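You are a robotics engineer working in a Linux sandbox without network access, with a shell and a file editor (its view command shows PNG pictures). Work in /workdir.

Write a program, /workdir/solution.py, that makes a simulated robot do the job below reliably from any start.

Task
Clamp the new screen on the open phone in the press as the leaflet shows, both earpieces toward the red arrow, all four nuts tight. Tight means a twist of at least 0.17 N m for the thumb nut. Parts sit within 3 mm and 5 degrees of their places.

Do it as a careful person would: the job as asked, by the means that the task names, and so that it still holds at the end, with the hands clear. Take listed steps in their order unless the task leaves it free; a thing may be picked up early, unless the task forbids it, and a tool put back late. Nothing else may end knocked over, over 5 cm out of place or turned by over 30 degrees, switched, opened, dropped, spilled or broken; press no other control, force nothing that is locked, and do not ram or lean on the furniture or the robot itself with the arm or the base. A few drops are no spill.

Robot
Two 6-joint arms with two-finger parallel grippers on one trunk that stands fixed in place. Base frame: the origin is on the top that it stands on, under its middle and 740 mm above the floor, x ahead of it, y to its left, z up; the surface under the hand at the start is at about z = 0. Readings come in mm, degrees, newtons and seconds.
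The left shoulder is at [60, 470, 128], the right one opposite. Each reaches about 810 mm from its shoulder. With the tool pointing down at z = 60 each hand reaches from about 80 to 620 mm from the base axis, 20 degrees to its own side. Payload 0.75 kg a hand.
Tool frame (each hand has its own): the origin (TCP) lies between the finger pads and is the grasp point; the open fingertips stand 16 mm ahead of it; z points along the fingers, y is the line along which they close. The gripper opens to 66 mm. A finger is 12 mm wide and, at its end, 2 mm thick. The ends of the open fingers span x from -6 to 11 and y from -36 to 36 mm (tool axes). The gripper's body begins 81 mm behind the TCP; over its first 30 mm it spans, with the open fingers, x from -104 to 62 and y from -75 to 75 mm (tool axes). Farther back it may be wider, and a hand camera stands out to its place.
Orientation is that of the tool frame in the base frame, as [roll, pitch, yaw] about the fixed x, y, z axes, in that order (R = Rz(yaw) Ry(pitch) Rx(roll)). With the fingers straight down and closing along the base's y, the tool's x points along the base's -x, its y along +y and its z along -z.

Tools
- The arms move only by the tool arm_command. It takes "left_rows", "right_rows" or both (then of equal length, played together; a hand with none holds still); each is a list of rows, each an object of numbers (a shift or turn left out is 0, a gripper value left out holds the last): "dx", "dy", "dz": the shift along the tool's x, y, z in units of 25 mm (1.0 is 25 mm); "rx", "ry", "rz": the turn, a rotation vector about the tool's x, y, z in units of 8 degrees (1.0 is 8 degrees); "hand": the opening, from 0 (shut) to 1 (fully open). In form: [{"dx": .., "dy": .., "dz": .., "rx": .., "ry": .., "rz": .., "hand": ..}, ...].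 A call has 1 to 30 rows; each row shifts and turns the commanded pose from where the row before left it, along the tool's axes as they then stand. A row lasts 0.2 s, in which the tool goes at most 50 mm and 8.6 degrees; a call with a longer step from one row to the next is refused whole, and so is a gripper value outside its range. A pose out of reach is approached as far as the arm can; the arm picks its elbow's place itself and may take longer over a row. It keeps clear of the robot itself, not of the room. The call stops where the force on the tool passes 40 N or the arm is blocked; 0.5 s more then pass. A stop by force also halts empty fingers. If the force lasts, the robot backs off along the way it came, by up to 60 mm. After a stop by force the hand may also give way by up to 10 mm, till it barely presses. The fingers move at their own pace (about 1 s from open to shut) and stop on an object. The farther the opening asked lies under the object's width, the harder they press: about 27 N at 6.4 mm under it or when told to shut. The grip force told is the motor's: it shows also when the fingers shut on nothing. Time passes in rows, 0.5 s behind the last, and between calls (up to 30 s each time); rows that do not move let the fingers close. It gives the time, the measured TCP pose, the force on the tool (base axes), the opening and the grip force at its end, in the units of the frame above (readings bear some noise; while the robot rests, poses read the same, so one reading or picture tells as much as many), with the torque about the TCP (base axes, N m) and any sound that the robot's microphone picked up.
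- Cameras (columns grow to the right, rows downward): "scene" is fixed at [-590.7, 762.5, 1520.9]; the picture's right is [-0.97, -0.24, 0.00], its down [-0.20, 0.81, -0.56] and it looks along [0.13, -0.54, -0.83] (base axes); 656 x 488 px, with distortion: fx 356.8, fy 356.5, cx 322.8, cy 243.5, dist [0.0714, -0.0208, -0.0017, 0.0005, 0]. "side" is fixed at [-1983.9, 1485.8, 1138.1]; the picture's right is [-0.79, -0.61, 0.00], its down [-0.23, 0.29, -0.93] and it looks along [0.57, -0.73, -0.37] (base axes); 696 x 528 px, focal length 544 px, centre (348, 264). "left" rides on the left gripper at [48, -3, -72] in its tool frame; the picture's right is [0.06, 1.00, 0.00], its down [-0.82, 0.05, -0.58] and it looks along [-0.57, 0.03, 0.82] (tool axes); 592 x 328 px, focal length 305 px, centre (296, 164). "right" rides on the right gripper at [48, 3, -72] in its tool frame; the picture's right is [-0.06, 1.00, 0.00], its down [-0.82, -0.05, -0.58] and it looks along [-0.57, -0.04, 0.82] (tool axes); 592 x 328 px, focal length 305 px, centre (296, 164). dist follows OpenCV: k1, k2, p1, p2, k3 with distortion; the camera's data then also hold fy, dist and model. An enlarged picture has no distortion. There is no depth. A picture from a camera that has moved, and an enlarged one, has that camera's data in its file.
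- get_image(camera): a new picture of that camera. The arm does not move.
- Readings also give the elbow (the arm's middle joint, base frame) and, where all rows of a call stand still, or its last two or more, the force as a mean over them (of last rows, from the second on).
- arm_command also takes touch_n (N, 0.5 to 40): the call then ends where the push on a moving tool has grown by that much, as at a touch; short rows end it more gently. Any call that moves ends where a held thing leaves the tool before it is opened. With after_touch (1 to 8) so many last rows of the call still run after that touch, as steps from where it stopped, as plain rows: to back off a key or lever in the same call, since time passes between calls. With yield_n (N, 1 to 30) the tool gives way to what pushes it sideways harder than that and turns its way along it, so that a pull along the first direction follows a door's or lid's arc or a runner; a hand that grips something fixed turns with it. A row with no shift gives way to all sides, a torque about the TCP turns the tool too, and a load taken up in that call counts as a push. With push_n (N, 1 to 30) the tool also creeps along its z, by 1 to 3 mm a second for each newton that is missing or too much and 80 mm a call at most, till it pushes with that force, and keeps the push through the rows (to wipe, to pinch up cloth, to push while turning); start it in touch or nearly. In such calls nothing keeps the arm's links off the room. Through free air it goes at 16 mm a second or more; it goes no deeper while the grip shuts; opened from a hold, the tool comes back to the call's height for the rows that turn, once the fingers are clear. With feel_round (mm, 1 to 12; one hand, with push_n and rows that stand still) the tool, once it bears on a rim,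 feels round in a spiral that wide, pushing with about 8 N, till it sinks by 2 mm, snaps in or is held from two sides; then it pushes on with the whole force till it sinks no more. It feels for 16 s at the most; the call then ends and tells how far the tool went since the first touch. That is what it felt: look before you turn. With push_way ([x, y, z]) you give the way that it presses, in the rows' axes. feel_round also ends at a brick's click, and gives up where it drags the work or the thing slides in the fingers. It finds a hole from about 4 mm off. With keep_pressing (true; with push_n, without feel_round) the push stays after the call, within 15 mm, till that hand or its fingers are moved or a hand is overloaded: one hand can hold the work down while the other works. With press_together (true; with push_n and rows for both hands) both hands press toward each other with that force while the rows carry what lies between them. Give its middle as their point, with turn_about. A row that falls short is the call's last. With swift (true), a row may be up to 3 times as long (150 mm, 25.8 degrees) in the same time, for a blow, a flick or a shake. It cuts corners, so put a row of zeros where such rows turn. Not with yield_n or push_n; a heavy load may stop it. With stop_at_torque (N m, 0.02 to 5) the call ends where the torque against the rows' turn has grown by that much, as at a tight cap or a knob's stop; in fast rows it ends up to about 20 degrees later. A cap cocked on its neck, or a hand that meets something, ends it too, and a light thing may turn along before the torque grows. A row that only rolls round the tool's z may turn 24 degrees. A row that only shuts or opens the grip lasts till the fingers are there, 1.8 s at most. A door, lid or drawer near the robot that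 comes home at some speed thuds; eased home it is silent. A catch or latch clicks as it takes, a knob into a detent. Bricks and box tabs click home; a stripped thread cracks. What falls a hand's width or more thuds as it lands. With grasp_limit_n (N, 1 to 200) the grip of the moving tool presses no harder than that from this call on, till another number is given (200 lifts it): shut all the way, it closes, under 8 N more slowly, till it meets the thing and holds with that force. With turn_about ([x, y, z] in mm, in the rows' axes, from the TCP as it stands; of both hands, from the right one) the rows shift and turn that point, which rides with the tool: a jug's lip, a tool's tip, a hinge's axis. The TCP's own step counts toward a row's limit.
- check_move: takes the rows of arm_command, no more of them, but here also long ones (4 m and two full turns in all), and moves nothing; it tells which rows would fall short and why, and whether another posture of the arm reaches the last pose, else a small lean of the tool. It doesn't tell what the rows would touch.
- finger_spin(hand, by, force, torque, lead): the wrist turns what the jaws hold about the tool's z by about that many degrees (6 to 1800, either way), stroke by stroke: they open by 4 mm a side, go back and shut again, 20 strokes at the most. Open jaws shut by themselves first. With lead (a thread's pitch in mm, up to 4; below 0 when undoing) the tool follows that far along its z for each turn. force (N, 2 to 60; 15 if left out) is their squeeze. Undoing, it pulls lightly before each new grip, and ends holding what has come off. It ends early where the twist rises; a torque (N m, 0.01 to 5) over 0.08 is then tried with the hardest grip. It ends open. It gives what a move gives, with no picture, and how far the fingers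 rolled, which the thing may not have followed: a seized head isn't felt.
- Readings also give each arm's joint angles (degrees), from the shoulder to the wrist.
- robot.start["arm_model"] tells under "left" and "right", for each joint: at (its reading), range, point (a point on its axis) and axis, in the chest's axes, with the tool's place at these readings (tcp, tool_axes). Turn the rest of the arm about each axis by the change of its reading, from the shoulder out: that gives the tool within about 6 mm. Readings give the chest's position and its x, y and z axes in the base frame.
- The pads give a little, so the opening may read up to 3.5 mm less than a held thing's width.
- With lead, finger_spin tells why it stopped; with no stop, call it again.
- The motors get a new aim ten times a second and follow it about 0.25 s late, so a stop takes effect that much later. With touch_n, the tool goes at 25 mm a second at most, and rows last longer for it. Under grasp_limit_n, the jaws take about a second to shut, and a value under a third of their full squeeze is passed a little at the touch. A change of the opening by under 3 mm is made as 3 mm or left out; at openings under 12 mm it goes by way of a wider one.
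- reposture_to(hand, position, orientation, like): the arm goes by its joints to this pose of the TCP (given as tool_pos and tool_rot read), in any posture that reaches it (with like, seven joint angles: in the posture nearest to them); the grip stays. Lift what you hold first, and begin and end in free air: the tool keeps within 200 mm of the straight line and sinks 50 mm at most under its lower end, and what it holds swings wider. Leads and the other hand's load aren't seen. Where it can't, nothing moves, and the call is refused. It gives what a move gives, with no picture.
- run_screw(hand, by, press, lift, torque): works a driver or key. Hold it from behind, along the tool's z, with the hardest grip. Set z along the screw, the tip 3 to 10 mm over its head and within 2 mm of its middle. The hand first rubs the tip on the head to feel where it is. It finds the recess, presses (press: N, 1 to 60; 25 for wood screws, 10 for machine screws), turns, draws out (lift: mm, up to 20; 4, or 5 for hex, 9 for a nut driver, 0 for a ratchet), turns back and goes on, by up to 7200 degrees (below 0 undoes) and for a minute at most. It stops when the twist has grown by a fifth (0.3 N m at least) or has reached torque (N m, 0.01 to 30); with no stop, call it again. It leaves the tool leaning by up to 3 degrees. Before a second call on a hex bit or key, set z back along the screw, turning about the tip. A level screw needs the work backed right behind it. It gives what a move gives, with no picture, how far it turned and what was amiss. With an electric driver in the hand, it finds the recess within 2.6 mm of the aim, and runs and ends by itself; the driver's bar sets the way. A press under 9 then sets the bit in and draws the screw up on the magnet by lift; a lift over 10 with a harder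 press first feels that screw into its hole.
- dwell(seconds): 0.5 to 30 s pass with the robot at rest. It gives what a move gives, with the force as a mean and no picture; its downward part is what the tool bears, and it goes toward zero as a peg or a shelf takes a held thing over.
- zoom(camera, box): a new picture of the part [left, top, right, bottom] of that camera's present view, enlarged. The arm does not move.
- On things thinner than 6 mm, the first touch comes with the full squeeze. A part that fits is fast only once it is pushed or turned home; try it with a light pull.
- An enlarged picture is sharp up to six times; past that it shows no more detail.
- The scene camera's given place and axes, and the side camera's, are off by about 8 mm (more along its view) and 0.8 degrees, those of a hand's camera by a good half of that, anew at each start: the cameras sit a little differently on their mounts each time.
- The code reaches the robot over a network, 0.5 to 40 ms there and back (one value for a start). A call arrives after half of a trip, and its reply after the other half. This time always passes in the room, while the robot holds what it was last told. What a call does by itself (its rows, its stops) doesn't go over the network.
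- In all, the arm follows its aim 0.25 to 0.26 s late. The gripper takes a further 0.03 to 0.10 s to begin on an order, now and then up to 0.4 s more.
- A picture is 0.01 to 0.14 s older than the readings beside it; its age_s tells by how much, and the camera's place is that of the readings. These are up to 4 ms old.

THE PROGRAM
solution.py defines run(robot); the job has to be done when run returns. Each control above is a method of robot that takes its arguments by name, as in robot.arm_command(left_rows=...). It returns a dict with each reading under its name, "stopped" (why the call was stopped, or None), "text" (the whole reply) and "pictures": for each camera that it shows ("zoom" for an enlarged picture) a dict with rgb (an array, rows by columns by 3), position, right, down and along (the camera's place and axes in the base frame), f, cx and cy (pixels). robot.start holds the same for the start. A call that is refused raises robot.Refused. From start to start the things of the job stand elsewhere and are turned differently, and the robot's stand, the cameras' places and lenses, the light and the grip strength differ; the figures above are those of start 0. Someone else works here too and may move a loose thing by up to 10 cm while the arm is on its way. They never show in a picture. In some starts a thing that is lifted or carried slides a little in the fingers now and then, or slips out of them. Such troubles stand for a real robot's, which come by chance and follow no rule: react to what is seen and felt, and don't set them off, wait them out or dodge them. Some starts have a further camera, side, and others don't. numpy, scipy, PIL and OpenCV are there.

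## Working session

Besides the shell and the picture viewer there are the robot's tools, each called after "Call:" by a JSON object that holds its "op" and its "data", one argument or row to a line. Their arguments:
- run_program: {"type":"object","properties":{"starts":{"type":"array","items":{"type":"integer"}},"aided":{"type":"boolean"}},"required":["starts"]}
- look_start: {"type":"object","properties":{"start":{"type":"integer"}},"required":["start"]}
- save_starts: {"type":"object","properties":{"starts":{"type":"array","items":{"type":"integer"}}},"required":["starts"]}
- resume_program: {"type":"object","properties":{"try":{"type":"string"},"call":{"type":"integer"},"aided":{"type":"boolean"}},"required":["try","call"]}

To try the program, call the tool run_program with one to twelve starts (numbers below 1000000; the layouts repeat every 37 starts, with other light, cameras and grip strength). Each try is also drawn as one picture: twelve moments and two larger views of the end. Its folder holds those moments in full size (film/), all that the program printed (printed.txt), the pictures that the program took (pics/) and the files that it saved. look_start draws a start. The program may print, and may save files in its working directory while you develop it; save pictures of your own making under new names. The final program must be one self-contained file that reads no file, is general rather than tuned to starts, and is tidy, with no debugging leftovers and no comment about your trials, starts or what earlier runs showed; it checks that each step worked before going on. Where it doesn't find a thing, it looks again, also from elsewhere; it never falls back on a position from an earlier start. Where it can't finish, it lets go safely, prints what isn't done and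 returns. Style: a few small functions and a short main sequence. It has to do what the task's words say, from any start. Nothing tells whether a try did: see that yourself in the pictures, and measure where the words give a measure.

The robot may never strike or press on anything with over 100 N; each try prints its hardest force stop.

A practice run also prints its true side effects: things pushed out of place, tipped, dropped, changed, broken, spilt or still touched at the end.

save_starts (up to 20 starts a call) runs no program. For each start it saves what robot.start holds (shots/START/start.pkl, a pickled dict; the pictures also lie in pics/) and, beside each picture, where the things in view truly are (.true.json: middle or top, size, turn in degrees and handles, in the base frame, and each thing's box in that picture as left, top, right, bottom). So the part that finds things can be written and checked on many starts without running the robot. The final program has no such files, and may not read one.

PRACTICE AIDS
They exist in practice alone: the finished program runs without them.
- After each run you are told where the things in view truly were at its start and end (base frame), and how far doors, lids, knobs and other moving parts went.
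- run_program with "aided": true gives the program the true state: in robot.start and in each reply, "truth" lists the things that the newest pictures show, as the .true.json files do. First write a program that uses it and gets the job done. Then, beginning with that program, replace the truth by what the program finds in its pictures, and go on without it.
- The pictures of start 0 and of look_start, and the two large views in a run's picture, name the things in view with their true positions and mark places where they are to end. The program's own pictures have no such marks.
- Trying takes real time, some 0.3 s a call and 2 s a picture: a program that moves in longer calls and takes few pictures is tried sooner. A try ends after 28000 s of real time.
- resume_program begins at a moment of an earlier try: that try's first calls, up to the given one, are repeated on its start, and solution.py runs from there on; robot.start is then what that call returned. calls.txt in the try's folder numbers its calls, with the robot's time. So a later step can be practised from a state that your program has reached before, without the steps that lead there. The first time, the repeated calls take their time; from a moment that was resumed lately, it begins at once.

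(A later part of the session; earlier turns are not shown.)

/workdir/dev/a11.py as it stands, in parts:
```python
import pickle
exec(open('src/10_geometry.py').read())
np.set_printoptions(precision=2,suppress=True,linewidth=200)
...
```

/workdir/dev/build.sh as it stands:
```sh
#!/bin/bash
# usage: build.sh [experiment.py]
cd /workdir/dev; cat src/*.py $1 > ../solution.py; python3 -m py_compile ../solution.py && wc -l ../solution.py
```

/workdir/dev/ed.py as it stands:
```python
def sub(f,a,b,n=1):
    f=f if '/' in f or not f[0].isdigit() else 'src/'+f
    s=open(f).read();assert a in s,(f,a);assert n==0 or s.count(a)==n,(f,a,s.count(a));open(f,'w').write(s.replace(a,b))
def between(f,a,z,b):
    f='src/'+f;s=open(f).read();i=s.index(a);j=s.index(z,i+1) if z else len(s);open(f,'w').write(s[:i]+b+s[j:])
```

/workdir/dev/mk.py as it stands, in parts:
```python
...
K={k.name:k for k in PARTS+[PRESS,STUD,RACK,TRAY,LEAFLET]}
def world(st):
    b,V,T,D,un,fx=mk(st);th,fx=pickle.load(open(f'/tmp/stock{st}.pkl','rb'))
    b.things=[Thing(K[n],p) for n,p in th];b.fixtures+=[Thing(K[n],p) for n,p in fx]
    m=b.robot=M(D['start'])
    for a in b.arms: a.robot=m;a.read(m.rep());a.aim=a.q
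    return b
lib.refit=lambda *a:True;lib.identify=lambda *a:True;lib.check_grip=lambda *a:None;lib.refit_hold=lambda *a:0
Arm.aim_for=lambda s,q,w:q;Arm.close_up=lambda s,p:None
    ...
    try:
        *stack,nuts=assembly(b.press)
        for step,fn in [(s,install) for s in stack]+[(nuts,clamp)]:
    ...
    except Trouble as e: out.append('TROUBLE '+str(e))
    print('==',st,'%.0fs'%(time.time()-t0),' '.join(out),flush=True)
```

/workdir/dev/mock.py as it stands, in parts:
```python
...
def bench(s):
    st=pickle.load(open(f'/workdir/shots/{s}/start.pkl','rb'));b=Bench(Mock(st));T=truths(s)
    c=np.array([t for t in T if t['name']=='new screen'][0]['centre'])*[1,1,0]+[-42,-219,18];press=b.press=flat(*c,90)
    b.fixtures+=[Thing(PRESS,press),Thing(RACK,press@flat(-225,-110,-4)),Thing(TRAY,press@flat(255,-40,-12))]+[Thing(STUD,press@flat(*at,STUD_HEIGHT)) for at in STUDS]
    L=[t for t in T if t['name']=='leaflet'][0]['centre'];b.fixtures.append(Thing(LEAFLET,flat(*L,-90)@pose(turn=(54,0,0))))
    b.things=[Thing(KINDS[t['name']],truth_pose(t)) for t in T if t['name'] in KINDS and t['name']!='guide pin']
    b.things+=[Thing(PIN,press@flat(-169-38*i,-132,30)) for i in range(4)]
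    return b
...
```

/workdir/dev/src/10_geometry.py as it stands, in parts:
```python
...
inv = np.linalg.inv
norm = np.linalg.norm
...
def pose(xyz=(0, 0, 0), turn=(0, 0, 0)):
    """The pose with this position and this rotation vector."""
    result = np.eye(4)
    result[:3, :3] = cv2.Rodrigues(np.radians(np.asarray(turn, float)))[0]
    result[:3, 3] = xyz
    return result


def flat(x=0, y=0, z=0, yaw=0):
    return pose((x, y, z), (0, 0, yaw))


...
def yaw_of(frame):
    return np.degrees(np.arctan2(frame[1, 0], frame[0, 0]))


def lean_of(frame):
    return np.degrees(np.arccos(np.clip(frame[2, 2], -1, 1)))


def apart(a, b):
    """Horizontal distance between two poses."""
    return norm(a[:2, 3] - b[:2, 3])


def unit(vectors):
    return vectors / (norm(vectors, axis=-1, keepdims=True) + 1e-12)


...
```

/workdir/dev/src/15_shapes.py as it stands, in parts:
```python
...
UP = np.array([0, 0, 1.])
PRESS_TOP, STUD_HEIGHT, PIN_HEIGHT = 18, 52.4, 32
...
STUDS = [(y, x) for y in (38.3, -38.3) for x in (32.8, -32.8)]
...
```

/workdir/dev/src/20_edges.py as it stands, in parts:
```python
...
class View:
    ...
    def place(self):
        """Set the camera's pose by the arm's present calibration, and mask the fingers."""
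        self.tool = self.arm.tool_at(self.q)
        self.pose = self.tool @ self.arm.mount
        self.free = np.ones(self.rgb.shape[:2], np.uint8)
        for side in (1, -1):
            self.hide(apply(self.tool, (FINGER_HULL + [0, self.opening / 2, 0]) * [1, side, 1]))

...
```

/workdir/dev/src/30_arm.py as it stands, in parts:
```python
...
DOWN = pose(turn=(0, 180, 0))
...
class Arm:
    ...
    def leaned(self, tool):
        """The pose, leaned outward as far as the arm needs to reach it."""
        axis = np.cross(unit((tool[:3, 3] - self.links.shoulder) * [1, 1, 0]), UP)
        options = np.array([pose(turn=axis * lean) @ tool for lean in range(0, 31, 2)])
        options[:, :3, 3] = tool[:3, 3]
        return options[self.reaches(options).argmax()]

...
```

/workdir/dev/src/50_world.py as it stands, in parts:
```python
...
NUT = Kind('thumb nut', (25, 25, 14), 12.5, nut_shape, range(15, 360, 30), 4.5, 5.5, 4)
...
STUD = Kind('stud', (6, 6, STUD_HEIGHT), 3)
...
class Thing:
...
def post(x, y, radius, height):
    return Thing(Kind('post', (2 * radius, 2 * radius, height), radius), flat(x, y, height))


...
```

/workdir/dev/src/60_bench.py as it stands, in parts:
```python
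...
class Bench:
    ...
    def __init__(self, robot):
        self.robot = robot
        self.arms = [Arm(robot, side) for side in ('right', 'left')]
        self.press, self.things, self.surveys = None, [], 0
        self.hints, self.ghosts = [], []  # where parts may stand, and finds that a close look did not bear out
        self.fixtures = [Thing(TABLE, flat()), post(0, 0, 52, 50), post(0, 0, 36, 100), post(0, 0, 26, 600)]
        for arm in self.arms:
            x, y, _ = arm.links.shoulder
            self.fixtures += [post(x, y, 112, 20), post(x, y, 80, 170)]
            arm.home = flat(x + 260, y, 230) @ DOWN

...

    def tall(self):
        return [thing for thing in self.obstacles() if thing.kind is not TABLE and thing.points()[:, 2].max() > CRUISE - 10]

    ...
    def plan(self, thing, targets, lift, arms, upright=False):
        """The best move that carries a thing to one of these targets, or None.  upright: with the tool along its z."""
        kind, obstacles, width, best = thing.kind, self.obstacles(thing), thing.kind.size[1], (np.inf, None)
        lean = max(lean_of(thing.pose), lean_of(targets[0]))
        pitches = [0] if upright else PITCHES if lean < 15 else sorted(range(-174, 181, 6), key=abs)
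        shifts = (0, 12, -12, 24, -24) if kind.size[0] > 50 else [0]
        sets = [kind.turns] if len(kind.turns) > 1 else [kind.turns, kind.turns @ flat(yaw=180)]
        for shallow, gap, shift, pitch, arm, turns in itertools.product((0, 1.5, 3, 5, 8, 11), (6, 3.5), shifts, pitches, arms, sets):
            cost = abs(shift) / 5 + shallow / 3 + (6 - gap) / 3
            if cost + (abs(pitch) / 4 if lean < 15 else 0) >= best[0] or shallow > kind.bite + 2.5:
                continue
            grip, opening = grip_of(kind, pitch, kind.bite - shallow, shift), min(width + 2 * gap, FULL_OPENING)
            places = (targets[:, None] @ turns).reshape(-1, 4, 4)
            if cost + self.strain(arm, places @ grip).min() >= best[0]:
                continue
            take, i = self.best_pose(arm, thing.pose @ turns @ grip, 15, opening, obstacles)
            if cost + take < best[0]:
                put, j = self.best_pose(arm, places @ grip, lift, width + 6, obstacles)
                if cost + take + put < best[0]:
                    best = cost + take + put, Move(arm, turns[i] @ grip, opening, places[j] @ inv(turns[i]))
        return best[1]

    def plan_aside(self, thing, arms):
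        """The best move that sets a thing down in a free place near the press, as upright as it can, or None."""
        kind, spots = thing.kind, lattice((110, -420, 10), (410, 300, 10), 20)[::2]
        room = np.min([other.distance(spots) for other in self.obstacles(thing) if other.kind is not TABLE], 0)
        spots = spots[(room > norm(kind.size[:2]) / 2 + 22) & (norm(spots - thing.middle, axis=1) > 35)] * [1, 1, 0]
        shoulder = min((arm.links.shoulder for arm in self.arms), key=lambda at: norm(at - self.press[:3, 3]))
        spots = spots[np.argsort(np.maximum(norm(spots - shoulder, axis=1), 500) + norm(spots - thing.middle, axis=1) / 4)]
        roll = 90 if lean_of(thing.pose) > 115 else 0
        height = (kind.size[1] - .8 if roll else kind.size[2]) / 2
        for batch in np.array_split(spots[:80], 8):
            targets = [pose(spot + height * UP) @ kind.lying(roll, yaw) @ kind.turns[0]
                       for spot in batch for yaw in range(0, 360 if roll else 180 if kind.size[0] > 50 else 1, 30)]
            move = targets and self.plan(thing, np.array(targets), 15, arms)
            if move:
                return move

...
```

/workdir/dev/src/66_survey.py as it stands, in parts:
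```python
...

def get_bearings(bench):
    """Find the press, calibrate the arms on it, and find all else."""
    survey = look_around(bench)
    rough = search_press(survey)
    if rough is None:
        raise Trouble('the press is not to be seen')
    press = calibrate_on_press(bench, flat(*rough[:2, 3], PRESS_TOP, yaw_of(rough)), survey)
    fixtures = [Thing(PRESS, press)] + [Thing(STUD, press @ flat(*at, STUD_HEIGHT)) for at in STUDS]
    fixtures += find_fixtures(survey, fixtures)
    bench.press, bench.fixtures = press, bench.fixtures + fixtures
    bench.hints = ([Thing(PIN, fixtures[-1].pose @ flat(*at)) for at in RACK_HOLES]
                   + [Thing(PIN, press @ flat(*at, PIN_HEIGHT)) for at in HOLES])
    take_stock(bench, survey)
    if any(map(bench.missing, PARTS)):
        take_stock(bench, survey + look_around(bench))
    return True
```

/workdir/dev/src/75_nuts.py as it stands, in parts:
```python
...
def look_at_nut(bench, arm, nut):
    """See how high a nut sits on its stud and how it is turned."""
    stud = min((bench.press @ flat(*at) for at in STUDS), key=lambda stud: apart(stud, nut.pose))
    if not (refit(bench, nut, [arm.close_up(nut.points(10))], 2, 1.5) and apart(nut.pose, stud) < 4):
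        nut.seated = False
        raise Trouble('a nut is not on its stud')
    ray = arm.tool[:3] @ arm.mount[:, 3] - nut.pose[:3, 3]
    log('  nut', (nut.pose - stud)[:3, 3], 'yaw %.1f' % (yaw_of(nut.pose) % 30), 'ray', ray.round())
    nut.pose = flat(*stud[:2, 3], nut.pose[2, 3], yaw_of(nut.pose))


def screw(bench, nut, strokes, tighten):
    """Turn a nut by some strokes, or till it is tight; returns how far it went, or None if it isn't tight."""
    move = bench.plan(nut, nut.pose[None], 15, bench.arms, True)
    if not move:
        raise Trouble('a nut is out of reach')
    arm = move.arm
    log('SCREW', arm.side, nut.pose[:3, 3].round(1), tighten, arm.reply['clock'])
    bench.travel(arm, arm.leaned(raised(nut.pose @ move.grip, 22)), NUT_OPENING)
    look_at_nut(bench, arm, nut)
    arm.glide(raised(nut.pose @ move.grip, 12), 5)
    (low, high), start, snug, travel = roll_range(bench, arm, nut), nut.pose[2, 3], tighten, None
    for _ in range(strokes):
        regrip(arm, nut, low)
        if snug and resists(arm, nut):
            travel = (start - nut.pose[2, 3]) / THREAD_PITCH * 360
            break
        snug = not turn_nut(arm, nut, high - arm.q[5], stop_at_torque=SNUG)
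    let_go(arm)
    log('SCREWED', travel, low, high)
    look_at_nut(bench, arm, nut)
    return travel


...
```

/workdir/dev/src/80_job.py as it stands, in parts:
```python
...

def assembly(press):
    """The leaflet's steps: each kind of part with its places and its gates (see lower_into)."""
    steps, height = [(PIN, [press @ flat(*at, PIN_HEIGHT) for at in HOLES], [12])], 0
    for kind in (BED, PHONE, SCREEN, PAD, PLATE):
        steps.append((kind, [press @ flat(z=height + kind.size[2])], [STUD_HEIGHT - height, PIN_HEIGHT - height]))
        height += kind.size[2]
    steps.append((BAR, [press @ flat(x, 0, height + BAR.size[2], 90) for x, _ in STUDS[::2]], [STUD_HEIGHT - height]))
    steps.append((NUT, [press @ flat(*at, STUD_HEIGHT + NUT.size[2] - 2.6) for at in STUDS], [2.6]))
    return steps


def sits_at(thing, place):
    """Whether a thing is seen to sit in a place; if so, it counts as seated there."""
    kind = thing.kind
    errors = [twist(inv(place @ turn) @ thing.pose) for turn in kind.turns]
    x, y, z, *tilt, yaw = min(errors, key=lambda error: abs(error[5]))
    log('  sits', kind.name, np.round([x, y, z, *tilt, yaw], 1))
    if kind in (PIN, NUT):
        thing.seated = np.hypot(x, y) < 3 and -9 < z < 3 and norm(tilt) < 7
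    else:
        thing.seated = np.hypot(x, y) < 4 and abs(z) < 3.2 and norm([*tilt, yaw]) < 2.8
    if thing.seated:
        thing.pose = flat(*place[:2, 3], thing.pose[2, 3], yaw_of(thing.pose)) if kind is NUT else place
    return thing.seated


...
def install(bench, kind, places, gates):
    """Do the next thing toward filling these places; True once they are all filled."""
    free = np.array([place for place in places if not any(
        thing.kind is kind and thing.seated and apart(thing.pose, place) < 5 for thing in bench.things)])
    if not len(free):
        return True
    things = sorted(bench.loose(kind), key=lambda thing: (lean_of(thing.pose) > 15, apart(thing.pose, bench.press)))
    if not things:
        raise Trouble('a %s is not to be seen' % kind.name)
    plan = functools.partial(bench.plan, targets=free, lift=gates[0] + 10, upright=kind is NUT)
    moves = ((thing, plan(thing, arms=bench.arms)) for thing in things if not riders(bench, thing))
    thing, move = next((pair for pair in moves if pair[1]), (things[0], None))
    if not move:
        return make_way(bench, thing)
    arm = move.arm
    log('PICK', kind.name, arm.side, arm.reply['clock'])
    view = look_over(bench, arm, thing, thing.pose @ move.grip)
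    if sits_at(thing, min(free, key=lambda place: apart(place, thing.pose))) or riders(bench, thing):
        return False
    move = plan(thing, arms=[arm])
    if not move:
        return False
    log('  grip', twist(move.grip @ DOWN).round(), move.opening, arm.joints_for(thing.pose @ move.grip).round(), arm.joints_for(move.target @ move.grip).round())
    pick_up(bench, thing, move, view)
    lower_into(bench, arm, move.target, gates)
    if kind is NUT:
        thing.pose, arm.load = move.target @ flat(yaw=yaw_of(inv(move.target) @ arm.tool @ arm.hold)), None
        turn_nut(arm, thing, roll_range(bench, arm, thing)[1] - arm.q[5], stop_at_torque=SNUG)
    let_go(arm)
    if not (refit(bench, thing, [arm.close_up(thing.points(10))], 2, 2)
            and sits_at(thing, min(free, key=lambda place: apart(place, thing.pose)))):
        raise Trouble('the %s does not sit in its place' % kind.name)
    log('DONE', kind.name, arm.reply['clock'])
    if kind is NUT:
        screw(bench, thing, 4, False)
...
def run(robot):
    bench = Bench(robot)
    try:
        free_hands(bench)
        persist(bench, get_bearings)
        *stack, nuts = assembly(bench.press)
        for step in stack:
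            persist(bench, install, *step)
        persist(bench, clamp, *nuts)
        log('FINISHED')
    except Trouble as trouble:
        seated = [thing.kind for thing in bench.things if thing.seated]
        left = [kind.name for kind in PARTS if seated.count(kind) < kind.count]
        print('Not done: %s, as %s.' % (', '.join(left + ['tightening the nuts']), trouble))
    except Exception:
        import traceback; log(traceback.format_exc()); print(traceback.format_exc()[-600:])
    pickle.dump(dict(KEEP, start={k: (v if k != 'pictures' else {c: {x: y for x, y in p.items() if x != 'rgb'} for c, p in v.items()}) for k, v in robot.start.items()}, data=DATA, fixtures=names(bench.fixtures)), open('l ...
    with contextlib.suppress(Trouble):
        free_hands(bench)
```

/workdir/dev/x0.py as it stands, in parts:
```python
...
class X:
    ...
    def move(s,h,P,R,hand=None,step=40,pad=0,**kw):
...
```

```bash
cd /workdir/dev; python3 - <<'EOF'
from ed import *
sub('60_bench.py',"post(x, y, 112, 20), post(x, y, 80, 170)","post(x, y, 109, 20), post(x, y, 67, 170)")
sub('30_arm.py',"for lean in range(0, 31, 2)","for lean in range(31)")
sub('60_bench.py',"self.press, self.things, self.surveys = None, [], 0","self.press, self.studs, self.things, self.surveys = None, [], [], 0")
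sub('60_bench.py',"    def tall(self):","""    def nearest(self, frame):
        return min(self.arms, key=lambda arm: norm(arm.links.shoulder - frame[:3, 3]))

    def tall(self):""")
sub('60_bench.py',"shoulder = min((arm.links.shoulder for arm in self.arms), key=lambda at: norm(at - self.press[:3, 3]))",
 "shoulder = self.nearest(next((stud for stud in self.studs if self.vacant(stud)), self.press) if kind is NUT else self.press).links.shoulder")
sub('60_bench.py',"    def tall(self):","""    def vacant(self, place, kind=NUT):
        return not any(thing.kind is kind and thing.seated and apart(thing.pose, place) < 5 for thing in self.things)

    def tall(self):""")
sub('66_survey.py',"def get_bearings(bench):",'''def stud_frame(bench, top):
    """The top of a stud, leaned by the degree or two that the nearer arm needs to reach a nut on it."""
    frame = bench.nearest(top).leaned(pose(top[:3, 3] + 24 * UP) @ DOWN) @ inv(DOWN)
    frame[:3, 3] = top[:3, 3]
    return frame


def get_bearings(bench):''')
sub('66_survey.py',"    bench.hints = (","    bench.studs = [stud_frame(bench, thing.pose) for thing in fixtures if thing.kind is STUD]\n    bench.hints = (")
sub('75_nuts.py',"stud = min((bench.press @ flat(*at) for at in STUDS), key=lambda stud: apart(stud, nut.pose))","stud = min(bench.studs, key=lambda stud: apart(stud, nut.pose))")
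sub('75_nuts.py',"nut.pose = flat(*stud[:2, 3], nut.pose[2, 3], yaw_of(nut.pose))","nut.pose = on_axis(stud, nut.pose)")
sub('75_nuts.py',"bench.plan(nut, nut.pose[None], 15, bench.arms, True)","bench.plan(nut, nut.pose[None], 4, bench.arms, True)")
sub('60_bench.py',"thing.pose @ turns @ grip, 15, opening, obstacles)","thing.pose @ turns @ grip, min(lift, 15), opening, obstacles)")
sub('10_geometry.py',"def unit(vectors):",'''def on_axis(axis, frame):
    """A pose, set straight and centred on the z axis of another."""
    local = inv(axis) @ frame
    return axis @ flat(z=local[2, 3], yaw=yaw_of(local))


def unit(vectors):''')
sub('80_job.py',"flat(*place[:2, 3], thing.pose[2, 3], yaw_of(thing.pose)) if kind is NUT","on_axis(place, thing.pose) if kind is NUT")
sub('80_job.py',"def assembly(press):","def assembly(press, studs):")
sub('80_job.py',"[press @ flat(*at, STUD_HEIGHT + NUT.size[2] - 2.6) for at in STUDS]","[stud @ flat(z=NUT.size[2] - 2.6) for stud in studs]")
sub('80_job.py',"assembly(bench.press)","assembly(bench.press, bench.studs)")
sub('80_job.py',"lift=gates[0] + 10","lift=gates[0] + 3.5")
between('80_job.py',"    free = np.array([place for","    if not len(free)","    free = np.array([place for place in places if bench.vacant(place, kind)])\n")
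sub('80_job.py',"thing.pose, arm.load = move.target @ flat(yaw=yaw_of(inv(move.target) @ arm.tool @ arm.hold)), None","thing.pose, arm.load = on_axis(move.target, arm.tool @ arm.hold), None")
sub('mk.py',"assembly(b.press)","assembly(b.press,b.studs)")
sub('mk.py',"    return b\n","    b.studs=[stud_frame(b,t.pose) for t in b.fixtures if t.kind is STUD]\n    return b\n")
sub('mk.py',"b.fixtures+=[Thing(K[n],p) for n,p in fx]","b.fixtures=b.fixtures[:8]+[Thing(K[n],p) for n,p in fx]")
sub('mk.py',"print('==',st,","print('==',st,[round(lean_of(s)) for s in b.studs if lean_of(s)>.5],")
EOF
export OMP_NUM_THREADS=1; (timeout 570 python3 mk.py 0 1 2 3 4 5 6 7 8 9 > /tmp/o1 2>&1 &  timeout 570 python3 mk.py 10 11 12 13 14 15 16 17 18 19 > /tmp/o2 2>&1; wait); cat /tmp/o1 /tmp/o2
```

```text
== 0 [] 7s  pin:r  pin:r  pin:r  pin:r bed:l hone:l reen:l pad:l late:r  bar:r  bar:r  nut:r  nut:r  nut:r ASIDE  nut:r(p9)  nut:r
== 1 [] 11s  pin:r  pin:r  pin:r(p25)  pin:r(p25) bed:l hone:l reen:l pad:l late:r(p8)  bar:r  bar:r(p32)  nut:l ASIDE  nut:r  nut:l ASIDE  nut:r  nut:l ASIDE  nut:r  nut:l
== 2 [] 11s  pin:r  pin:r  pin:r  pin:r bed:l(p16) hone:l(p25) reen:l(p25) pad:l(p25) late:r  bar:r  bar:r  nut:r  nut:r  nut:r  nut:r
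== 3 [1] 15s  pin:r  pin:r  pin:r(p25)  pin:r(p25) bed:l hone:l reen:l pad:l ASIDE  nut:l late:l  bar:r  bar:r(p32)  nut:l  nut:r ASIDE  nut:r  nut:l ASIDE  nut:r  nut:l
== 4 [] 13s  pin:r  pin:r  pin:r(p8)  pin:r(p17) bed:l hone:l reen:l pad:l late:r  bar:r  bar:r(p16)  nut:l  nut:l  nut:r ASIDE  nut:r  nut:l
== 5 [] 30s  pin:r  pin:r  pin:r  pin:r bed:l hone:l reen:l pad:l late:r  bar:r  bar:r  nut:r  nut:r  nut:r ASIDE  nut:r(p34) 20s  nut:r
== 6 [] 10s  pin:r  pin:r  pin:r  pin:r bed:l hone:l reen:l pad:l late:r  bar:l  bar:r  nut:r  nut:r  nut:r  nut:r
== 7 [1] 15s  pin:r  pin:r  pin:r(p25)  pin:r(p25) bed:l hone:l reen:l pad:l late:l  bar:r  bar:r(p50)  nut:r ASIDE  nut:l(p12)  nut:l ASIDE  nut:r  nut:l ASIDE  nut:r  nut:l
== 8 [] 17s  pin:r  pin:r  pin:r  pin:r(p8) bed:l(p16) hone:l(p25) reen:l(p25) pad:l(p25) late:r  bar:r  bar:r  nut:r  nut:r  nut:r ASIDE  nut:r(p16)  nut:r
== 9 [] 8s  pin:r  pin:r  pin:r  pin:r bed:l hone:l reen:l pad:l late:l room5  bar:r(p25) ASIDE  nut:r  bar:r  nut:l  nut:r  nut:r  nut:r
== 10 [] 7s  pin:r  pin:r  pin:r  pin:r bed:l hone:l reen:l pad:l ASIDE  nut:r late:r  bar:l  bar:r  nut:r  nut:r  nut:r  nut:r
== 11 [] 14s  pin:r  pin:r  pin:r  pin:r bed:l hone:l reen:l pad:l late:r  bar:r  bar:r(p32)  nut:r  nut:r  nut:r ASIDE  nut:r(p12)  nut:r
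== 12 [] 9s  pin:r  pin:r  pin:r  pin:r bed:l hone:l reen:l pad:l late:r  bar:r  bar:r  nut:r  nut:r  nut:r  nut:r
== 13 [] 12s  pin:r  pin:r  pin:r  pin:r bed:l(p16) hone:l(p25) reen:l(p25) pad:l(p25) ASIDE  nut:r late:r  bar:r  bar:r  nut:r  nut:r  nut:r  nut:r
== 14 [] 11s  pin:r  pin:r  pin:r  pin:r bed:l hone:l reen:l pad:l ASIDE  nut:r late:r  bar:l ASIDE  nut:r  bar:r  nut:r  nut:l  nut:l  nut:r
== 15 [] 6s  pin:r  pin:r  pin:r  pin:r bed:l hone:l reen:l pad:l late:r  bar:r  bar:r  nut:l  nut:r  nut:r  nut:r
== 16 [] 22s  pin:r  pin:r  pin:r  pin:r bed:l hone:l reen:l pad:l late:r  bar:l 8s  bar:r  nut:l  nut:r  nut:r ASIDE  nut:l(p8)  nut:l
== 17 [] 8s  pin:r  pin:r  pin:r(p8)  pin:r(p8) bed:l hone:l reen:l pad:l late:r  bar:l  bar:r  nut:r  nut:r  nut:r ASIDE  nut:r  nut:l
== 18 [] 10s  pin:r  pin:r  pin:r(p8)  pin:r(p8) bed:l hone:l reen:l pad:l late:r  bar:r  bar:r  nut:l  nut:r  nut:r ASIDE  nut:r  nut:l
== 19 [] 18s  pin:r  pin:r  pin:r  pin:r bed:l(p16) hone:l(p25) reen:l(p25) pad:l(p25) late:r  bar:r  bar:r  nut:r  nut:r  nut:r ASIDE  nut:r(p9)  nut:r
```

```bash
cd /workdir/dev; ./build.sh
```

```text
1554 ../solution.py
```

Call:
{"op": "run_program", "data": {
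  "starts": [0,1,2,5,7,9,11,13,14,15,16,19]
}}

```text
start 0: the program ran to its end; ended at 2179 s after 1862 calls; force stops 0; side effects: none; picture: runs/019_start0/film.png
truly, at the start (base frame, mm): press bed middle [273.0, 272.0, 18.0], turned 0.0 degrees; open phone middle [180.0, 164.0, 18.0], turned -90.0 degrees; new screen middle [258.0, 164.0, 15.0], turned -90.0 degrees; press pad middle [336.0, 164.0, 18.0], turned -90.0 degrees; pressure plate middle [246.0, -491.0, 4.0], turned 142.0 degrees; guide pin middle [348.0, -224.0, 26.0], turned 90.0 degrees; guide pin middle [348.0, -262.0, 26.0], turned 90.0 degrees; guide pin middle [348.0, -300.0, 26.0], turned 90.0 degrees; guide pin middle [348.0, -338.0, 26.0], turned 90.0 degrees; clamp bar middle [95.0, -113.0, 5.0], turned -93.0 degrees; clamp bar middle [195.0, -362.0, 5.0], turned -63.0 degrees; thumb nut middle [339.0, -104.0, 7.0], turned 98.0 degrees; thumb nut middle [297.0, -463.0, 12.0], turned -33.0 degrees; thumb nut middle [413.0, -319.0, 7.0], turned -62.0 degrees; thumb nut middle [393.0, -412.0, 7.0], turned 10.0 degrees; leaflet middle [487.0, -56.0, 133.0], turned -90.0 degrees
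truly, at the end (base frame, mm): press bed middle [219.0, -56.0, 22.0], turned -90.0 degrees; open phone middle [219.0, -57.0, 30.0], turned -90.0 degrees; new screen middle [217.0, -58.0, 35.0], turned -90.0 degrees; press pad middle [219.0, -57.0, 40.0], turned -90.0 degrees; pressure plate middle [217.0, -55.0, 48.0], turned -90.0 degrees; clamp bar middle [218.0, -93.0, 57.0], turned -90.0 degrees; clamp bar middle [218.0, -17.0, 57.0], turned -90.0 degrees; thumb nut middle [185.0, -94.0, 71.0], turned 170.0 degrees; thumb nut middle [411.0, -421.0, 12.0], turned -29.0 degrees; thumb nut middle [251.0, -18.0, 71.0], turned -156.0 degrees; thumb nut middle [185.0, -18.0, 71.0], turned 112.0 degrees
Not done: thumb nut, tightening the nuts, as the thumb nut cannot be gripped.

start 1: the program ran to its end; ended at 886 s after 745 calls; force stops 9, the hardest at 40 N; side effects: none; picture: runs/019_start1/film.png
truly, at the start (base frame, mm): press bed middle [404.0, 383.0, 18.0], turned -2.0 degrees; open phone middle [330.0, 264.0, 18.0], turned -90.0 degrees; new screen middle [408.0, 264.0, 15.0], turned -90.0 degrees; press pad middle [486.0, 264.0, 18.0], turned -90.0 degrees; pressure plate middle [355.0, -127.0, 4.0], turned -142.0 degrees; guide pin middle [498.0, -124.0, 26.0], turned 90.0 degrees; guide pin middle [498.0, -162.0, 26.0], turned 90.0 degrees; guide pin middle [498.0, -200.0, 26.0], turned 90.0 degrees; guide pin middle [498.0, -238.0, 26.0], turned 90.0 degrees; clamp bar middle [215.0, -108.0, 5.0], turned 102.0 degrees; clamp bar middle [248.0, -327.0, 5.0], turned 149.0 degrees; thumb nut middle [247.0, -99.0, 17.0], turned -142.0 degrees; thumb nut middle [433.0, -304.0, 7.0], turned 91.0 degrees; thumb nut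 middle [493.0, 65.0, 7.0], turned 109.0 degrees; thumb nut middle [451.0, -68.0, 7.0], turned 179.0 degrees; leaflet middle [628.0, 53.0, 133.0], turned -90.0 degrees
truly, at the end (base frame, mm): press bed middle [404.0, 383.0, 18.0], turned -2.0 degrees; open phone middle [330.0, 264.0, 18.0], turned -90.0 degrees; new screen middle [408.0, 264.0, 15.0], turned -90.0 degrees; press pad middle [486.0, 264.0, 18.0], turned -90.0 degrees; pressure plate middle [355.0, -127.0, 4.0], turned -142.0 degrees; guide pin middle [499.0, -123.0, 26.0], turned 91.0 degrees; guide pin middle [498.0, -162.0, 26.0], turned 90.0 degrees; guide pin middle [498.0, -200.0, 26.0], turned 90.0 degrees; guide pin middle [498.0, -238.0, 26.0], turned 90.0 degrees; clamp bar middle [215.0, -108.0, 5.0], turned 102.0 degrees; clamp bar middle [248.0, -327.0, 5.0], turned 149.0 degrees; thumb nut middle [433.0, -304.0, 7.0], turned 91.0 degrees; thumb nut middle [493.0, 65.0, 7.0], turned 109.0 degrees; thumb nut middle [451.0, -68.0, 7.0], turned 179.0 degrees
Not done: bed, phone, screen, pad, clamp bar, pressure plate, thumb nut, guide pin, tightening the nuts, as the right arm was stopped on its way.

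start 2: the program ran to its end; ended at 2792 s after 2845 calls; force stops 2, the hardest at 40 N; side effects: none; picture: runs/019_start2/film.png
truly, at the start (base frame, mm): press bed middle [439.0, 272.0, 17.0], turned -2.0 degrees; open phone middle [330.0, 163.0, 18.0], turned -91.0 degrees; new screen middle [408.0, 164.0, 15.0], turned -90.0 degrees; press pad middle [486.0, 164.0, 18.0], turned -90.0 degrees; pressure plate middle [210.0, -110.0, 4.0], turned -174.0 degrees; guide pin middle [498.0, -224.0, 26.0], turned 90.0 degrees; guide pin middle [498.0, -262.0, 26.0], turned 90.0 degrees; guide pin middle [498.0, -300.0, 26.0], turned 90.0 degrees; guide pin middle [498.0, -338.0, 26.0], turned 90.0 degrees; clamp bar middle [297.0, -334.0, 5.0], turned 157.0 degrees; clamp bar middle [366.0, -190.0, 5.0], turned 119.0 degrees; thumb nut middle [206.0, -236.0, 7.0], turned -147.0 degrees; thumb nut middle [410.0, -445.0, 7.0], turned 12.0 degrees; thumb nut middle [360.0, -324.0, 7.0], turned -94.0 degrees; leaflet middle [637.0, -56.0, 133.0], turned -90.0 degrees
truly, at the end (base frame, mm): press bed middle [369.0, -56.0, 22.0], turned 90.0 degrees; open phone middle [369.0, -53.0, 30.0], turned -90.0 degrees; new screen middle [367.0, -50.0, 35.0], turned -90.0 degrees; press pad middle [368.0, -48.0, 40.0], turned -89.0 degrees; pressure plate middle [369.0, -45.0, 48.0], turned -90.0 degrees; guide pin middle [381.0, 17.0, 34.0], turned 73.0 degrees; clamp bar middle [297.0, -334.0, 5.0], turned 157.0 degrees; clamp bar middle [368.0, -189.0, 5.0], turned 118.0 degrees; thumb nut middle [206.0, -236.0, 7.0], turned -147.0 degrees; thumb nut middle [410.0, -445.0, 7.0], turned 12.0 degrees; thumb nut middle [360.0, -324.0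, 7.0], turned -94.0 degrees
Not done: clamp bar, thumb nut, tightening the nuts, as the clamp bar does not go into its place.

start 5: the program did not end by itself; ended at 163 s after 125 calls; force stops 0; side effects: none; picture: runs/019_start5/film.png
truly, at the start (base frame, mm): press bed middle [258.0, 274.0, 18.0], turned 0.0 degrees; open phone middle [182.0, 168.0, 18.0], turned -90.0 degrees; new screen middle [258.0, 164.0, 15.0], turned -90.0 degrees; press pad middle [336.0, 164.0, 18.0], turned -90.0 degrees; pressure plate middle [115.0, -218.0, 4.0], turned -59.0 degrees; guide pin middle [348.0, -224.0, 26.0], turned 90.0 degrees; guide pin middle [348.0, -262.0, 26.0], turned 90.0 degrees; guide pin middle [348.0, -300.0, 26.0], turned 90.0 degrees; guide pin middle [348.0, -338.0, 26.0], turned 90.0 degrees; clamp bar middle [398.0, -401.0, 5.0], turned 6.0 degrees; clamp bar middle [245.0, -469.0, 5.0], turned 44.0 degrees; thumb nut middle [322.0, -77.0, 7.0], turned -72.0 degrees; leaflet middle [487.0, -56.0, 133.0], turned -90.0 degrees
truly, at the end (base frame, mm): press bed middle [258.0, 274.0, 18.0], turned 0.0 degrees; open phone middle [182.0, 168.0, 18.0], turned -90.0 degrees; new screen middle [258.0, 164.0, 15.0], turned -90.0 degrees; press pad middle [336.0, 164.0, 18.0], turned -90.0 degrees; pressure plate middle [115.0, -218.0, 4.0], turned -59.0 degrees; clamp bar middle [398.0, -401.0, 5.0], turned 6.0 degrees; clamp bar middle [245.0, -469.0, 5.0], turned 44.0 degrees; thumb nut middle [289.0, 13.0, 10.0], turned -27.0 degrees; thumb nut middle [322.0, -77.0, 7.0], turned -72.0 degrees; thumb nut middle [119.0, -120.0, 7.0], turned 171.0 degrees; leaflet middle [487.0, -56.0, 133.0], turned -90.0 degrees

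start 7: the program did not end by itself; ended at 159 s after 125 calls; force stops 0; side effects: none; picture: runs/019_start7/film.png
truly, at the start (base frame, mm): press bed middle [380.0, 379.0, 17.0], turned 4.0 degrees; open phone middle [330.0, 264.0, 18.0], turned -90.0 degrees; new screen middle [413.0, 260.0, 15.0], turned -90.0 degrees; press pad middle [486.0, 264.0, 18.0], turned -90.0 degrees; pressure plate middle [162.0, -16.0, 4.0], turned 34.0 degrees; guide pin middle [498.0, -124.0, 26.0], turned 90.0 degrees; guide pin middle [498.0, -162.0, 26.0], turned 90.0 degrees; guide pin middle [498.0, -200.0, 26.0], turned 90.0 degrees; guide pin middle [498.0, -238.0, 26.0], turned 90.0 degrees; clamp bar middle [232.0, -312.0, 5.0], turned 65.0 degrees; clamp bar middle [440.0, -340.0, 5.0], turned 70.0 degrees; thumb nut middle [454.0, 31.0, 7.0], turned 106.0 degrees; thumb nut middle [287.0, -222.0, 7.0], turned 63.0 degrees; thumb nut middle [361.0, -263.0, 7.0], turned 75.0 degrees; thumb nut middle [455.0, -168.0, 21.0], turned -60.0 degrees; leaflet middle [618.0, -30.0, 133.0], turned -89.0 degrees
truly, at the end (base frame, mm): press bed middle [380.0, 379.0, 17.0], turned 4.0 degrees; open phone middle [330.0, 264.0, 18.0], turned -90.0 degrees; new screen middle [413.0, 260.0, 15.0], turned -90.0 degrees; press pad middle [486.0, 264.0, 18.0], turned -90.0 degrees; pressure plate middle [162.0, -16.0, 4.0], turned 34.0 degrees; clamp bar middle [232.0, -312.0, 5.0], turned 65.0 degrees; clamp bar middle [440.0, -340.0, 5.0], turned 70.0 degrees; thumb nut middle [454.0, 31.0, 7.0], turned 106.0 degrees; leaflet middle [618.0, -30.0, 133.0], turned -89.0 degrees

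start 9: the program did not end by itself; ended at 161 s after 125 calls; force stops 0; side effects: none; picture: runs/019_start9/film.png
truly, at the start (base frame, mm): press bed middle [258.0, 324.0, 18.0], turned 0.0 degrees; open phone middle [180.0, 214.0, 18.0], turned -90.0 degrees; new screen middle [258.0, 214.0, 15.0], turned -90.0 degrees; press pad middle [336.0, 214.0, 18.0], turned -90.0 degrees; pressure plate middle [62.0, -115.0, 4.0], turned -86.0 degrees; guide pin middle [348.0, -174.0, 26.0], turned 90.0 degrees; guide pin middle [348.0, -212.0, 26.0], turned 90.0 degrees; guide pin middle [348.0, -250.0, 26.0], turned 90.0 degrees; guide pin middle [348.0, -288.0, 26.0], turned 90.0 degrees; clamp bar middle [218.0, -160.0, 5.0], turned -112.0 degrees; clamp bar middle [209.0, -458.0, 5.0], turned -128.0 degrees; thumb nut middle [206.0, -146.0, 17.0], turned -11.0 degrees; thumb nut middle [105.0, -298.0, 7.0], turned -117.0 degrees; thumb nut middle [328.0, -364.0, 7.0], turned 169.0 degrees; leaflet middle [482.0, -30.0, 133.0], turned -90.0 degrees
truly, at the end (base frame, mm): press bed middle [258.0, 324.0, 18.0], turned 0.0 degrees; open phone middle [180.0, 214.0, 18.0], turned -90.0 degrees; new screen middle [258.0, 214.0, 15.0], turned -90.0 degrees; press pad middle [336.0, 214.0, 18.0], turned -90.0 degrees; pressure plate middle [62.0, -115.0, 4.0], turned -86.0 degrees; guide pin middle [348.0, -174.0, 26.0], turned 90.0 degrees; guide pin middle [348.0, -212.0, 26.0], turned 90.0 degrees; clamp bar middle [218.0, -160.0, 5.0], turned -112.0 degrees; clamp bar middle [209.0, -458.0, 5.0], turned -128.0 degrees; thumb nut middle [206.0, -146.0, 17.0], turned -11.0 degrees; thumb nut middle [105.0, -298.0, 7.0], turned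 -117.0 degrees; thumb nut middle [328.0, -364.0, 7.0], turned 169.0 degrees; thumb nut middle [137.0, -165.0, 7.0], turned 62.0 degrees; leaflet middle [482.0, -30.0, 133.0], turned -90.0 degrees

start 11: the program ran to its end; ended at 1601 s after 1280 calls; force stops 0; side effects: none; picture: runs/019_start11/film.png
truly, at the start (base frame, mm): press bed middle [258.0, 274.0, 18.0], turned 0.0 degrees; open phone middle [180.0, 164.0, 18.0], turned -90.0 degrees; new screen middle [260.0, 162.0, 15.0], turned -91.0 degrees; press pad middle [336.0, 164.0, 18.0], turned -90.0 degrees; pressure plate middle [187.0, -199.0, 4.0], turned -171.0 degrees; guide pin middle [348.0, -224.0, 26.0], turned 90.0 degrees; guide pin middle [348.0, -262.0, 26.0], turned 90.0 degrees; guide pin middle [348.0, -300.0, 26.0], turned 90.0 degrees; guide pin middle [348.0, -338.0, 26.0], turned 90.0 degrees; clamp bar middle [240.0, -324.0, 5.0], turned -26.0 degrees; clamp bar middle [186.0, -425.0, 5.0], turned 0.0 degrees; thumb nut middle [386.0, -296.0, 7.0], turned -143.0 degrees; thumb nut middle [309.0, -443.0, 7.0], turned -123.0 degrees; thumb nut middle [48.0, -171.0, 7.0], turned 63.0 degrees; leaflet middle [487.0, -56.0, 133.0], turned -90.0 degrees
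truly, at the end (base frame, mm): press bed middle [219.0, -56.0, 22.0], turned -90.0 degrees; open phone middle [219.0, -58.0, 30.0], turned -90.0 degrees; new screen middle [218.0, -58.0, 35.0], turned -90.0 degrees; press pad middle [219.0, -57.0, 40.0], turned -90.0 degrees; pressure plate middle [217.0, -55.0, 48.0], turned -90.0 degrees; clamp bar middle [217.0, -94.0, 57.0], turned -90.0 degrees; clamp bar middle [186.0, -425.0, 5.0], turned 0.0 degrees; thumb nut middle [386.0, -296.0, 7.0], turned -143.0 degrees; thumb nut middle [309.0, -443.0, 7.0], turned -123.0 degrees; thumb nut middle [48.0, -171.0, 7.0], turned 63.0 degrees
Not done: clamp bar, thumb nut, tightening the nuts, as the right arm was stopped on its way.

start 13: the program ran to its end; ended at 1364 s after 1199 calls; force stops 3, the hardest at 40 N; side effects: none; picture: runs/019_start13/film.png
truly, at the start (base frame, mm): press bed middle [433.0, 279.0, 18.0], turned 5.0 degrees; open phone middle [328.0, 166.0, 18.0], turned -89.0 degrees; new screen middle [408.0, 164.0, 15.0], turned -90.0 degrees; press pad middle [486.0, 164.0, 18.0], turned -90.0 degrees; pressure plate middle [151.0, -77.0, 4.0], turned -156.0 degrees; guide pin middle [498.0, -224.0, 26.0], turned 90.0 degrees; guide pin middle [498.0, -262.0, 26.0], turned 90.0 degrees; guide pin middle [498.0, -300.0, 26.0], turned 90.0 degrees; clamp bar middle [293.0, -266.0, 5.0], turned 106.0 degrees; clamp bar middle [375.0, -352.0, 5.0], turned -114.0 degrees; thumb nut middle [349.0, -185.0, 7.0], turned -104.0 degrees; thumb nut middle [424.0, -173.0, 7.0], turned 85.0 degrees; thumb nut middle [291.0, -395.0, 7.0], turned 81.0 degrees; leaflet middle [630.0, -76.0, 133.0], turned -89.0 degrees
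truly, at the end (base frame, mm): press bed middle [369.0, -56.0, 22.0], turned -90.0 degrees; open phone middle [335.0, 164.0, 18.0], turned -89.0 degrees; new screen middle [408.0, 164.0, 15.0], turned -90.0 degrees; press pad middle [486.0, 164.0, 18.0], turned -90.0 degrees; pressure plate middle [151.0, -77.0, 4.0], turned -156.0 degrees; clamp bar middle [293.0, -266.0, 5.0], turned 106.0 degrees; clamp bar middle [375.0, -352.0, 5.0], turned -114.0 degrees; thumb nut middle [424.0, -173.0, 7.0], turned 85.0 degrees
Not done: phone, screen, pad, clamp bar, pressure plate, thumb nut, tightening the nuts, as the phone is no longer where it was.

start 14: the program ran to its end; ended at 2251 s after 2070 calls; force stops 0; side effects: none; picture: runs/019_start14/film.png
truly, at the start (base frame, mm): press bed middle [258.0, 324.0, 18.0], turned 0.0 degrees; open phone middle [180.0, 218.0, 18.0], turned -92.0 degrees; new screen middle [258.0, 214.0, 15.0], turned -90.0 degrees; press pad middle [336.0, 214.0, 18.0], turned -90.0 degrees; pressure plate middle [171.0, -236.0, 4.0], turned 116.0 degrees; guide pin middle [348.0, -174.0, 26.0], turned 90.0 degrees; guide pin middle [348.0, -212.0, 26.0], turned 90.0 degrees; guide pin middle [348.0, -250.0, 26.0], turned 90.0 degrees; guide pin middle [348.0, -288.0, 26.0], turned 90.0 degrees; clamp bar middle [338.0, 67.0, 5.0], turned -17.0 degrees; clamp bar middle [193.0, -390.0, 5.0], turned -57.0 degrees; thumb nut middle [145.0, 74.0, 7.0], turned -126.0 degrees; leaflet middle [479.0, -1.0, 133.0], turned -90.0 degrees
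truly, at the end (base frame, mm): press bed middle [219.0, -6.0, 22.0], turned -90.0 degrees; open phone middle [219.0, -9.0, 30.0], turned -90.0 degrees; new screen middle [218.0, -10.0, 35.0], turned -90.0 degrees; press pad middle [219.0, -11.0, 40.0], turned -90.0 degrees; pressure plate middle [218.0, -13.0, 48.0], turned 91.0 degrees; clamp bar middle [218.0, 33.0, 57.0], turned 90.0 degrees; clamp bar middle [217.0, -44.0, 57.0], turned -91.0 degrees; thumb nut middle [145.0, 74.0, 7.0], turned -126.0 degrees; thumb nut middle [185.0, 32.0, 74.0], turned 108.0 degrees
Not done: thumb nut, tightening the nuts, as the thumb nut is no longer where it was.

start 15: the program did not end by itself; ended at 158 s after 126 calls; force stops 0; side effects: none; picture: runs/019_start15/film.png
truly, at the start (base frame, mm): press bed middle [207.0, 283.0, 18.0], turned -1.0 degrees; open phone middle [130.0, 164.0, 18.0], turned -90.0 degrees; new screen middle [208.0, 164.0, 15.0], turned -90.0 degrees; press pad middle [286.0, 164.0, 18.0], turned -90.0 degrees; pressure plate middle [45.0, -291.0, 4.0], turned -25.0 degrees; clamp bar middle [287.0, -85.0, 5.0], turned 0.0 degrees; clamp bar middle [38.0, -169.0, 5.0], turned -104.0 degrees; thumb nut middle [144.0, -186.0, 7.0], turned 150.0 degrees; thumb nut middle [255.0, 24.0, 7.0], turned -84.0 degrees; thumb nut middle [308.0, -433.0, 7.0], turned -85.0 degrees; leaflet middle [437.0, -56.0, 133.0], turned -90.0 degrees
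truly, at the end (base frame, mm): press bed middle [207.0, 283.0, 18.0], turned -1.0 degrees; open phone middle [130.0, 164.0, 18.0], turned -90.0 degrees; new screen middle [208.0, 164.0, 15.0], turned -90.0 degrees; press pad middle [286.0, 164.0, 18.0], turned -90.0 degrees; pressure plate middle [45.0, -291.0, 4.0], turned -25.0 degrees; clamp bar middle [287.0, -85.0, 5.0], turned 0.0 degrees; clamp bar middle [38.0, -169.0, 5.0], turned -104.0 degrees; thumb nut middle [144.0, -186.0, 7.0], turned 150.0 degrees; thumb nut middle [255.0, 24.0, 7.0], turned -84.0 degrees; leaflet middle [437.0, -56.0, 133.0], turned -90.0 degrees

start 16: the program ran to its end; ended at 2841 s after 2520 calls; force stops 0; side effects: none; picture: runs/019_start16/film.png
truly, at the start (base frame, mm): press bed middle [233.0, 333.0, 18.0], turned 0.0 degrees; open phone middle [180.0, 214.0, 18.0], turned -90.0 degrees; new screen middle [261.0, 215.0, 15.0], turned -91.0 degrees; press pad middle [336.0, 214.0, 18.0], turned -90.0 degrees; pressure plate middle [123.0, -176.0, 4.0], turned -136.0 degrees; guide pin middle [348.0, -174.0, 26.0], turned 90.0 degrees; guide pin middle [348.0, -212.0, 26.0], turned 90.0 degrees; guide pin middle [348.0, -250.0, 26.0], turned 90.0 degrees; guide pin middle [348.0, -288.0, 26.0], turned 90.0 degrees; clamp bar middle [303.0, 121.0, 5.0], turned -90.0 degrees; clamp bar middle [226.0, -384.0, 5.0], turned -80.0 degrees; thumb nut middle [65.0, -79.0, 7.0], turned 164.0 degrees; thumb nut middle [300.0, -20.0, 7.0], turned -26.0 degrees; thumb nut middle [251.0, -297.0, 7.0], turned -60.0 degrees; thumb nut middle [299.0, -108.0, 7.0], turned 0.0 degrees; leaflet middle [485.0, 25.0, 133.0], turned -90.0 degrees
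truly, at the end (base frame, mm): open phone middle [218.0, -6.0, 29.0], turned -89.0 degrees; new screen middle [218.0, 0.0, 35.0], turned -89.0 degrees; press pad middle [219.0, -1.0, 40.0], turned -90.0 degrees; pressure plate middle [218.0, 0.0, 48.0], turned -91.0 degrees; guide pin middle [204.0, -73.0, 28.0], turned 150.0 degrees; clamp bar middle [219.0, 31.0, 57.0], turned -90.0 degrees; clamp bar middle [217.0, -43.0, 57.0], turned -90.0 degrees; thumb nut middle [185.0, -44.0, 69.0], turned -39.0 degrees; thumb nut middle [185.0, 32.0, 69.0], turned 13.0 degrees
Not done: thumb nut, tightening the nuts, as a nut is not on its stud.

start 19: the program ran to its end; ended at 2205 s after 2110 calls; force stops 0; side effects: none; picture: runs/019_start19/film.png
truly, at the start (base frame, mm): press bed middle [408.0, 274.0, 18.0], turned 0.0 degrees; open phone middle [330.0, 164.0, 18.0], turned -90.0 degrees; new screen middle [408.0, 164.0, 15.0], turned -90.0 degrees; press pad middle [486.0, 164.0, 18.0], turned -90.0 degrees; pressure plate middle [320.0, -203.0, 4.0], turned -34.0 degrees; guide pin middle [498.0, -224.0, 26.0], turned 90.0 degrees; clamp bar middle [464.0, -154.0, 5.0], turned 111.0 degrees; clamp bar middle [158.0, -26.0, 5.0], turned -27.0 degrees; leaflet middle [627.0, -67.0, 133.0], turned -90.0 degrees
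truly, at the end (base frame, mm): press bed middle [369.0, -58.0, 21.0], turned -90.0 degrees; open phone middle [368.0, -57.0, 29.0], turned -89.0 degrees; new screen middle [368.0, -49.0, 35.0], turned -89.0 degrees; press pad middle [368.0, -49.0, 40.0], turned -91.0 degrees; pressure plate middle [368.0, -47.0, 48.0], turned 89.0 degrees; guide pin middle [353.0, 17.0, 34.0], turned 43.0 degrees; clamp bar middle [368.0, -93.0, 57.0], turned -90.0 degrees; clamp bar middle [367.0, -18.0, 57.0], turned -91.0 degrees; thumb nut middle [335.0, -18.0, 68.0], turned 1.0 degrees
```

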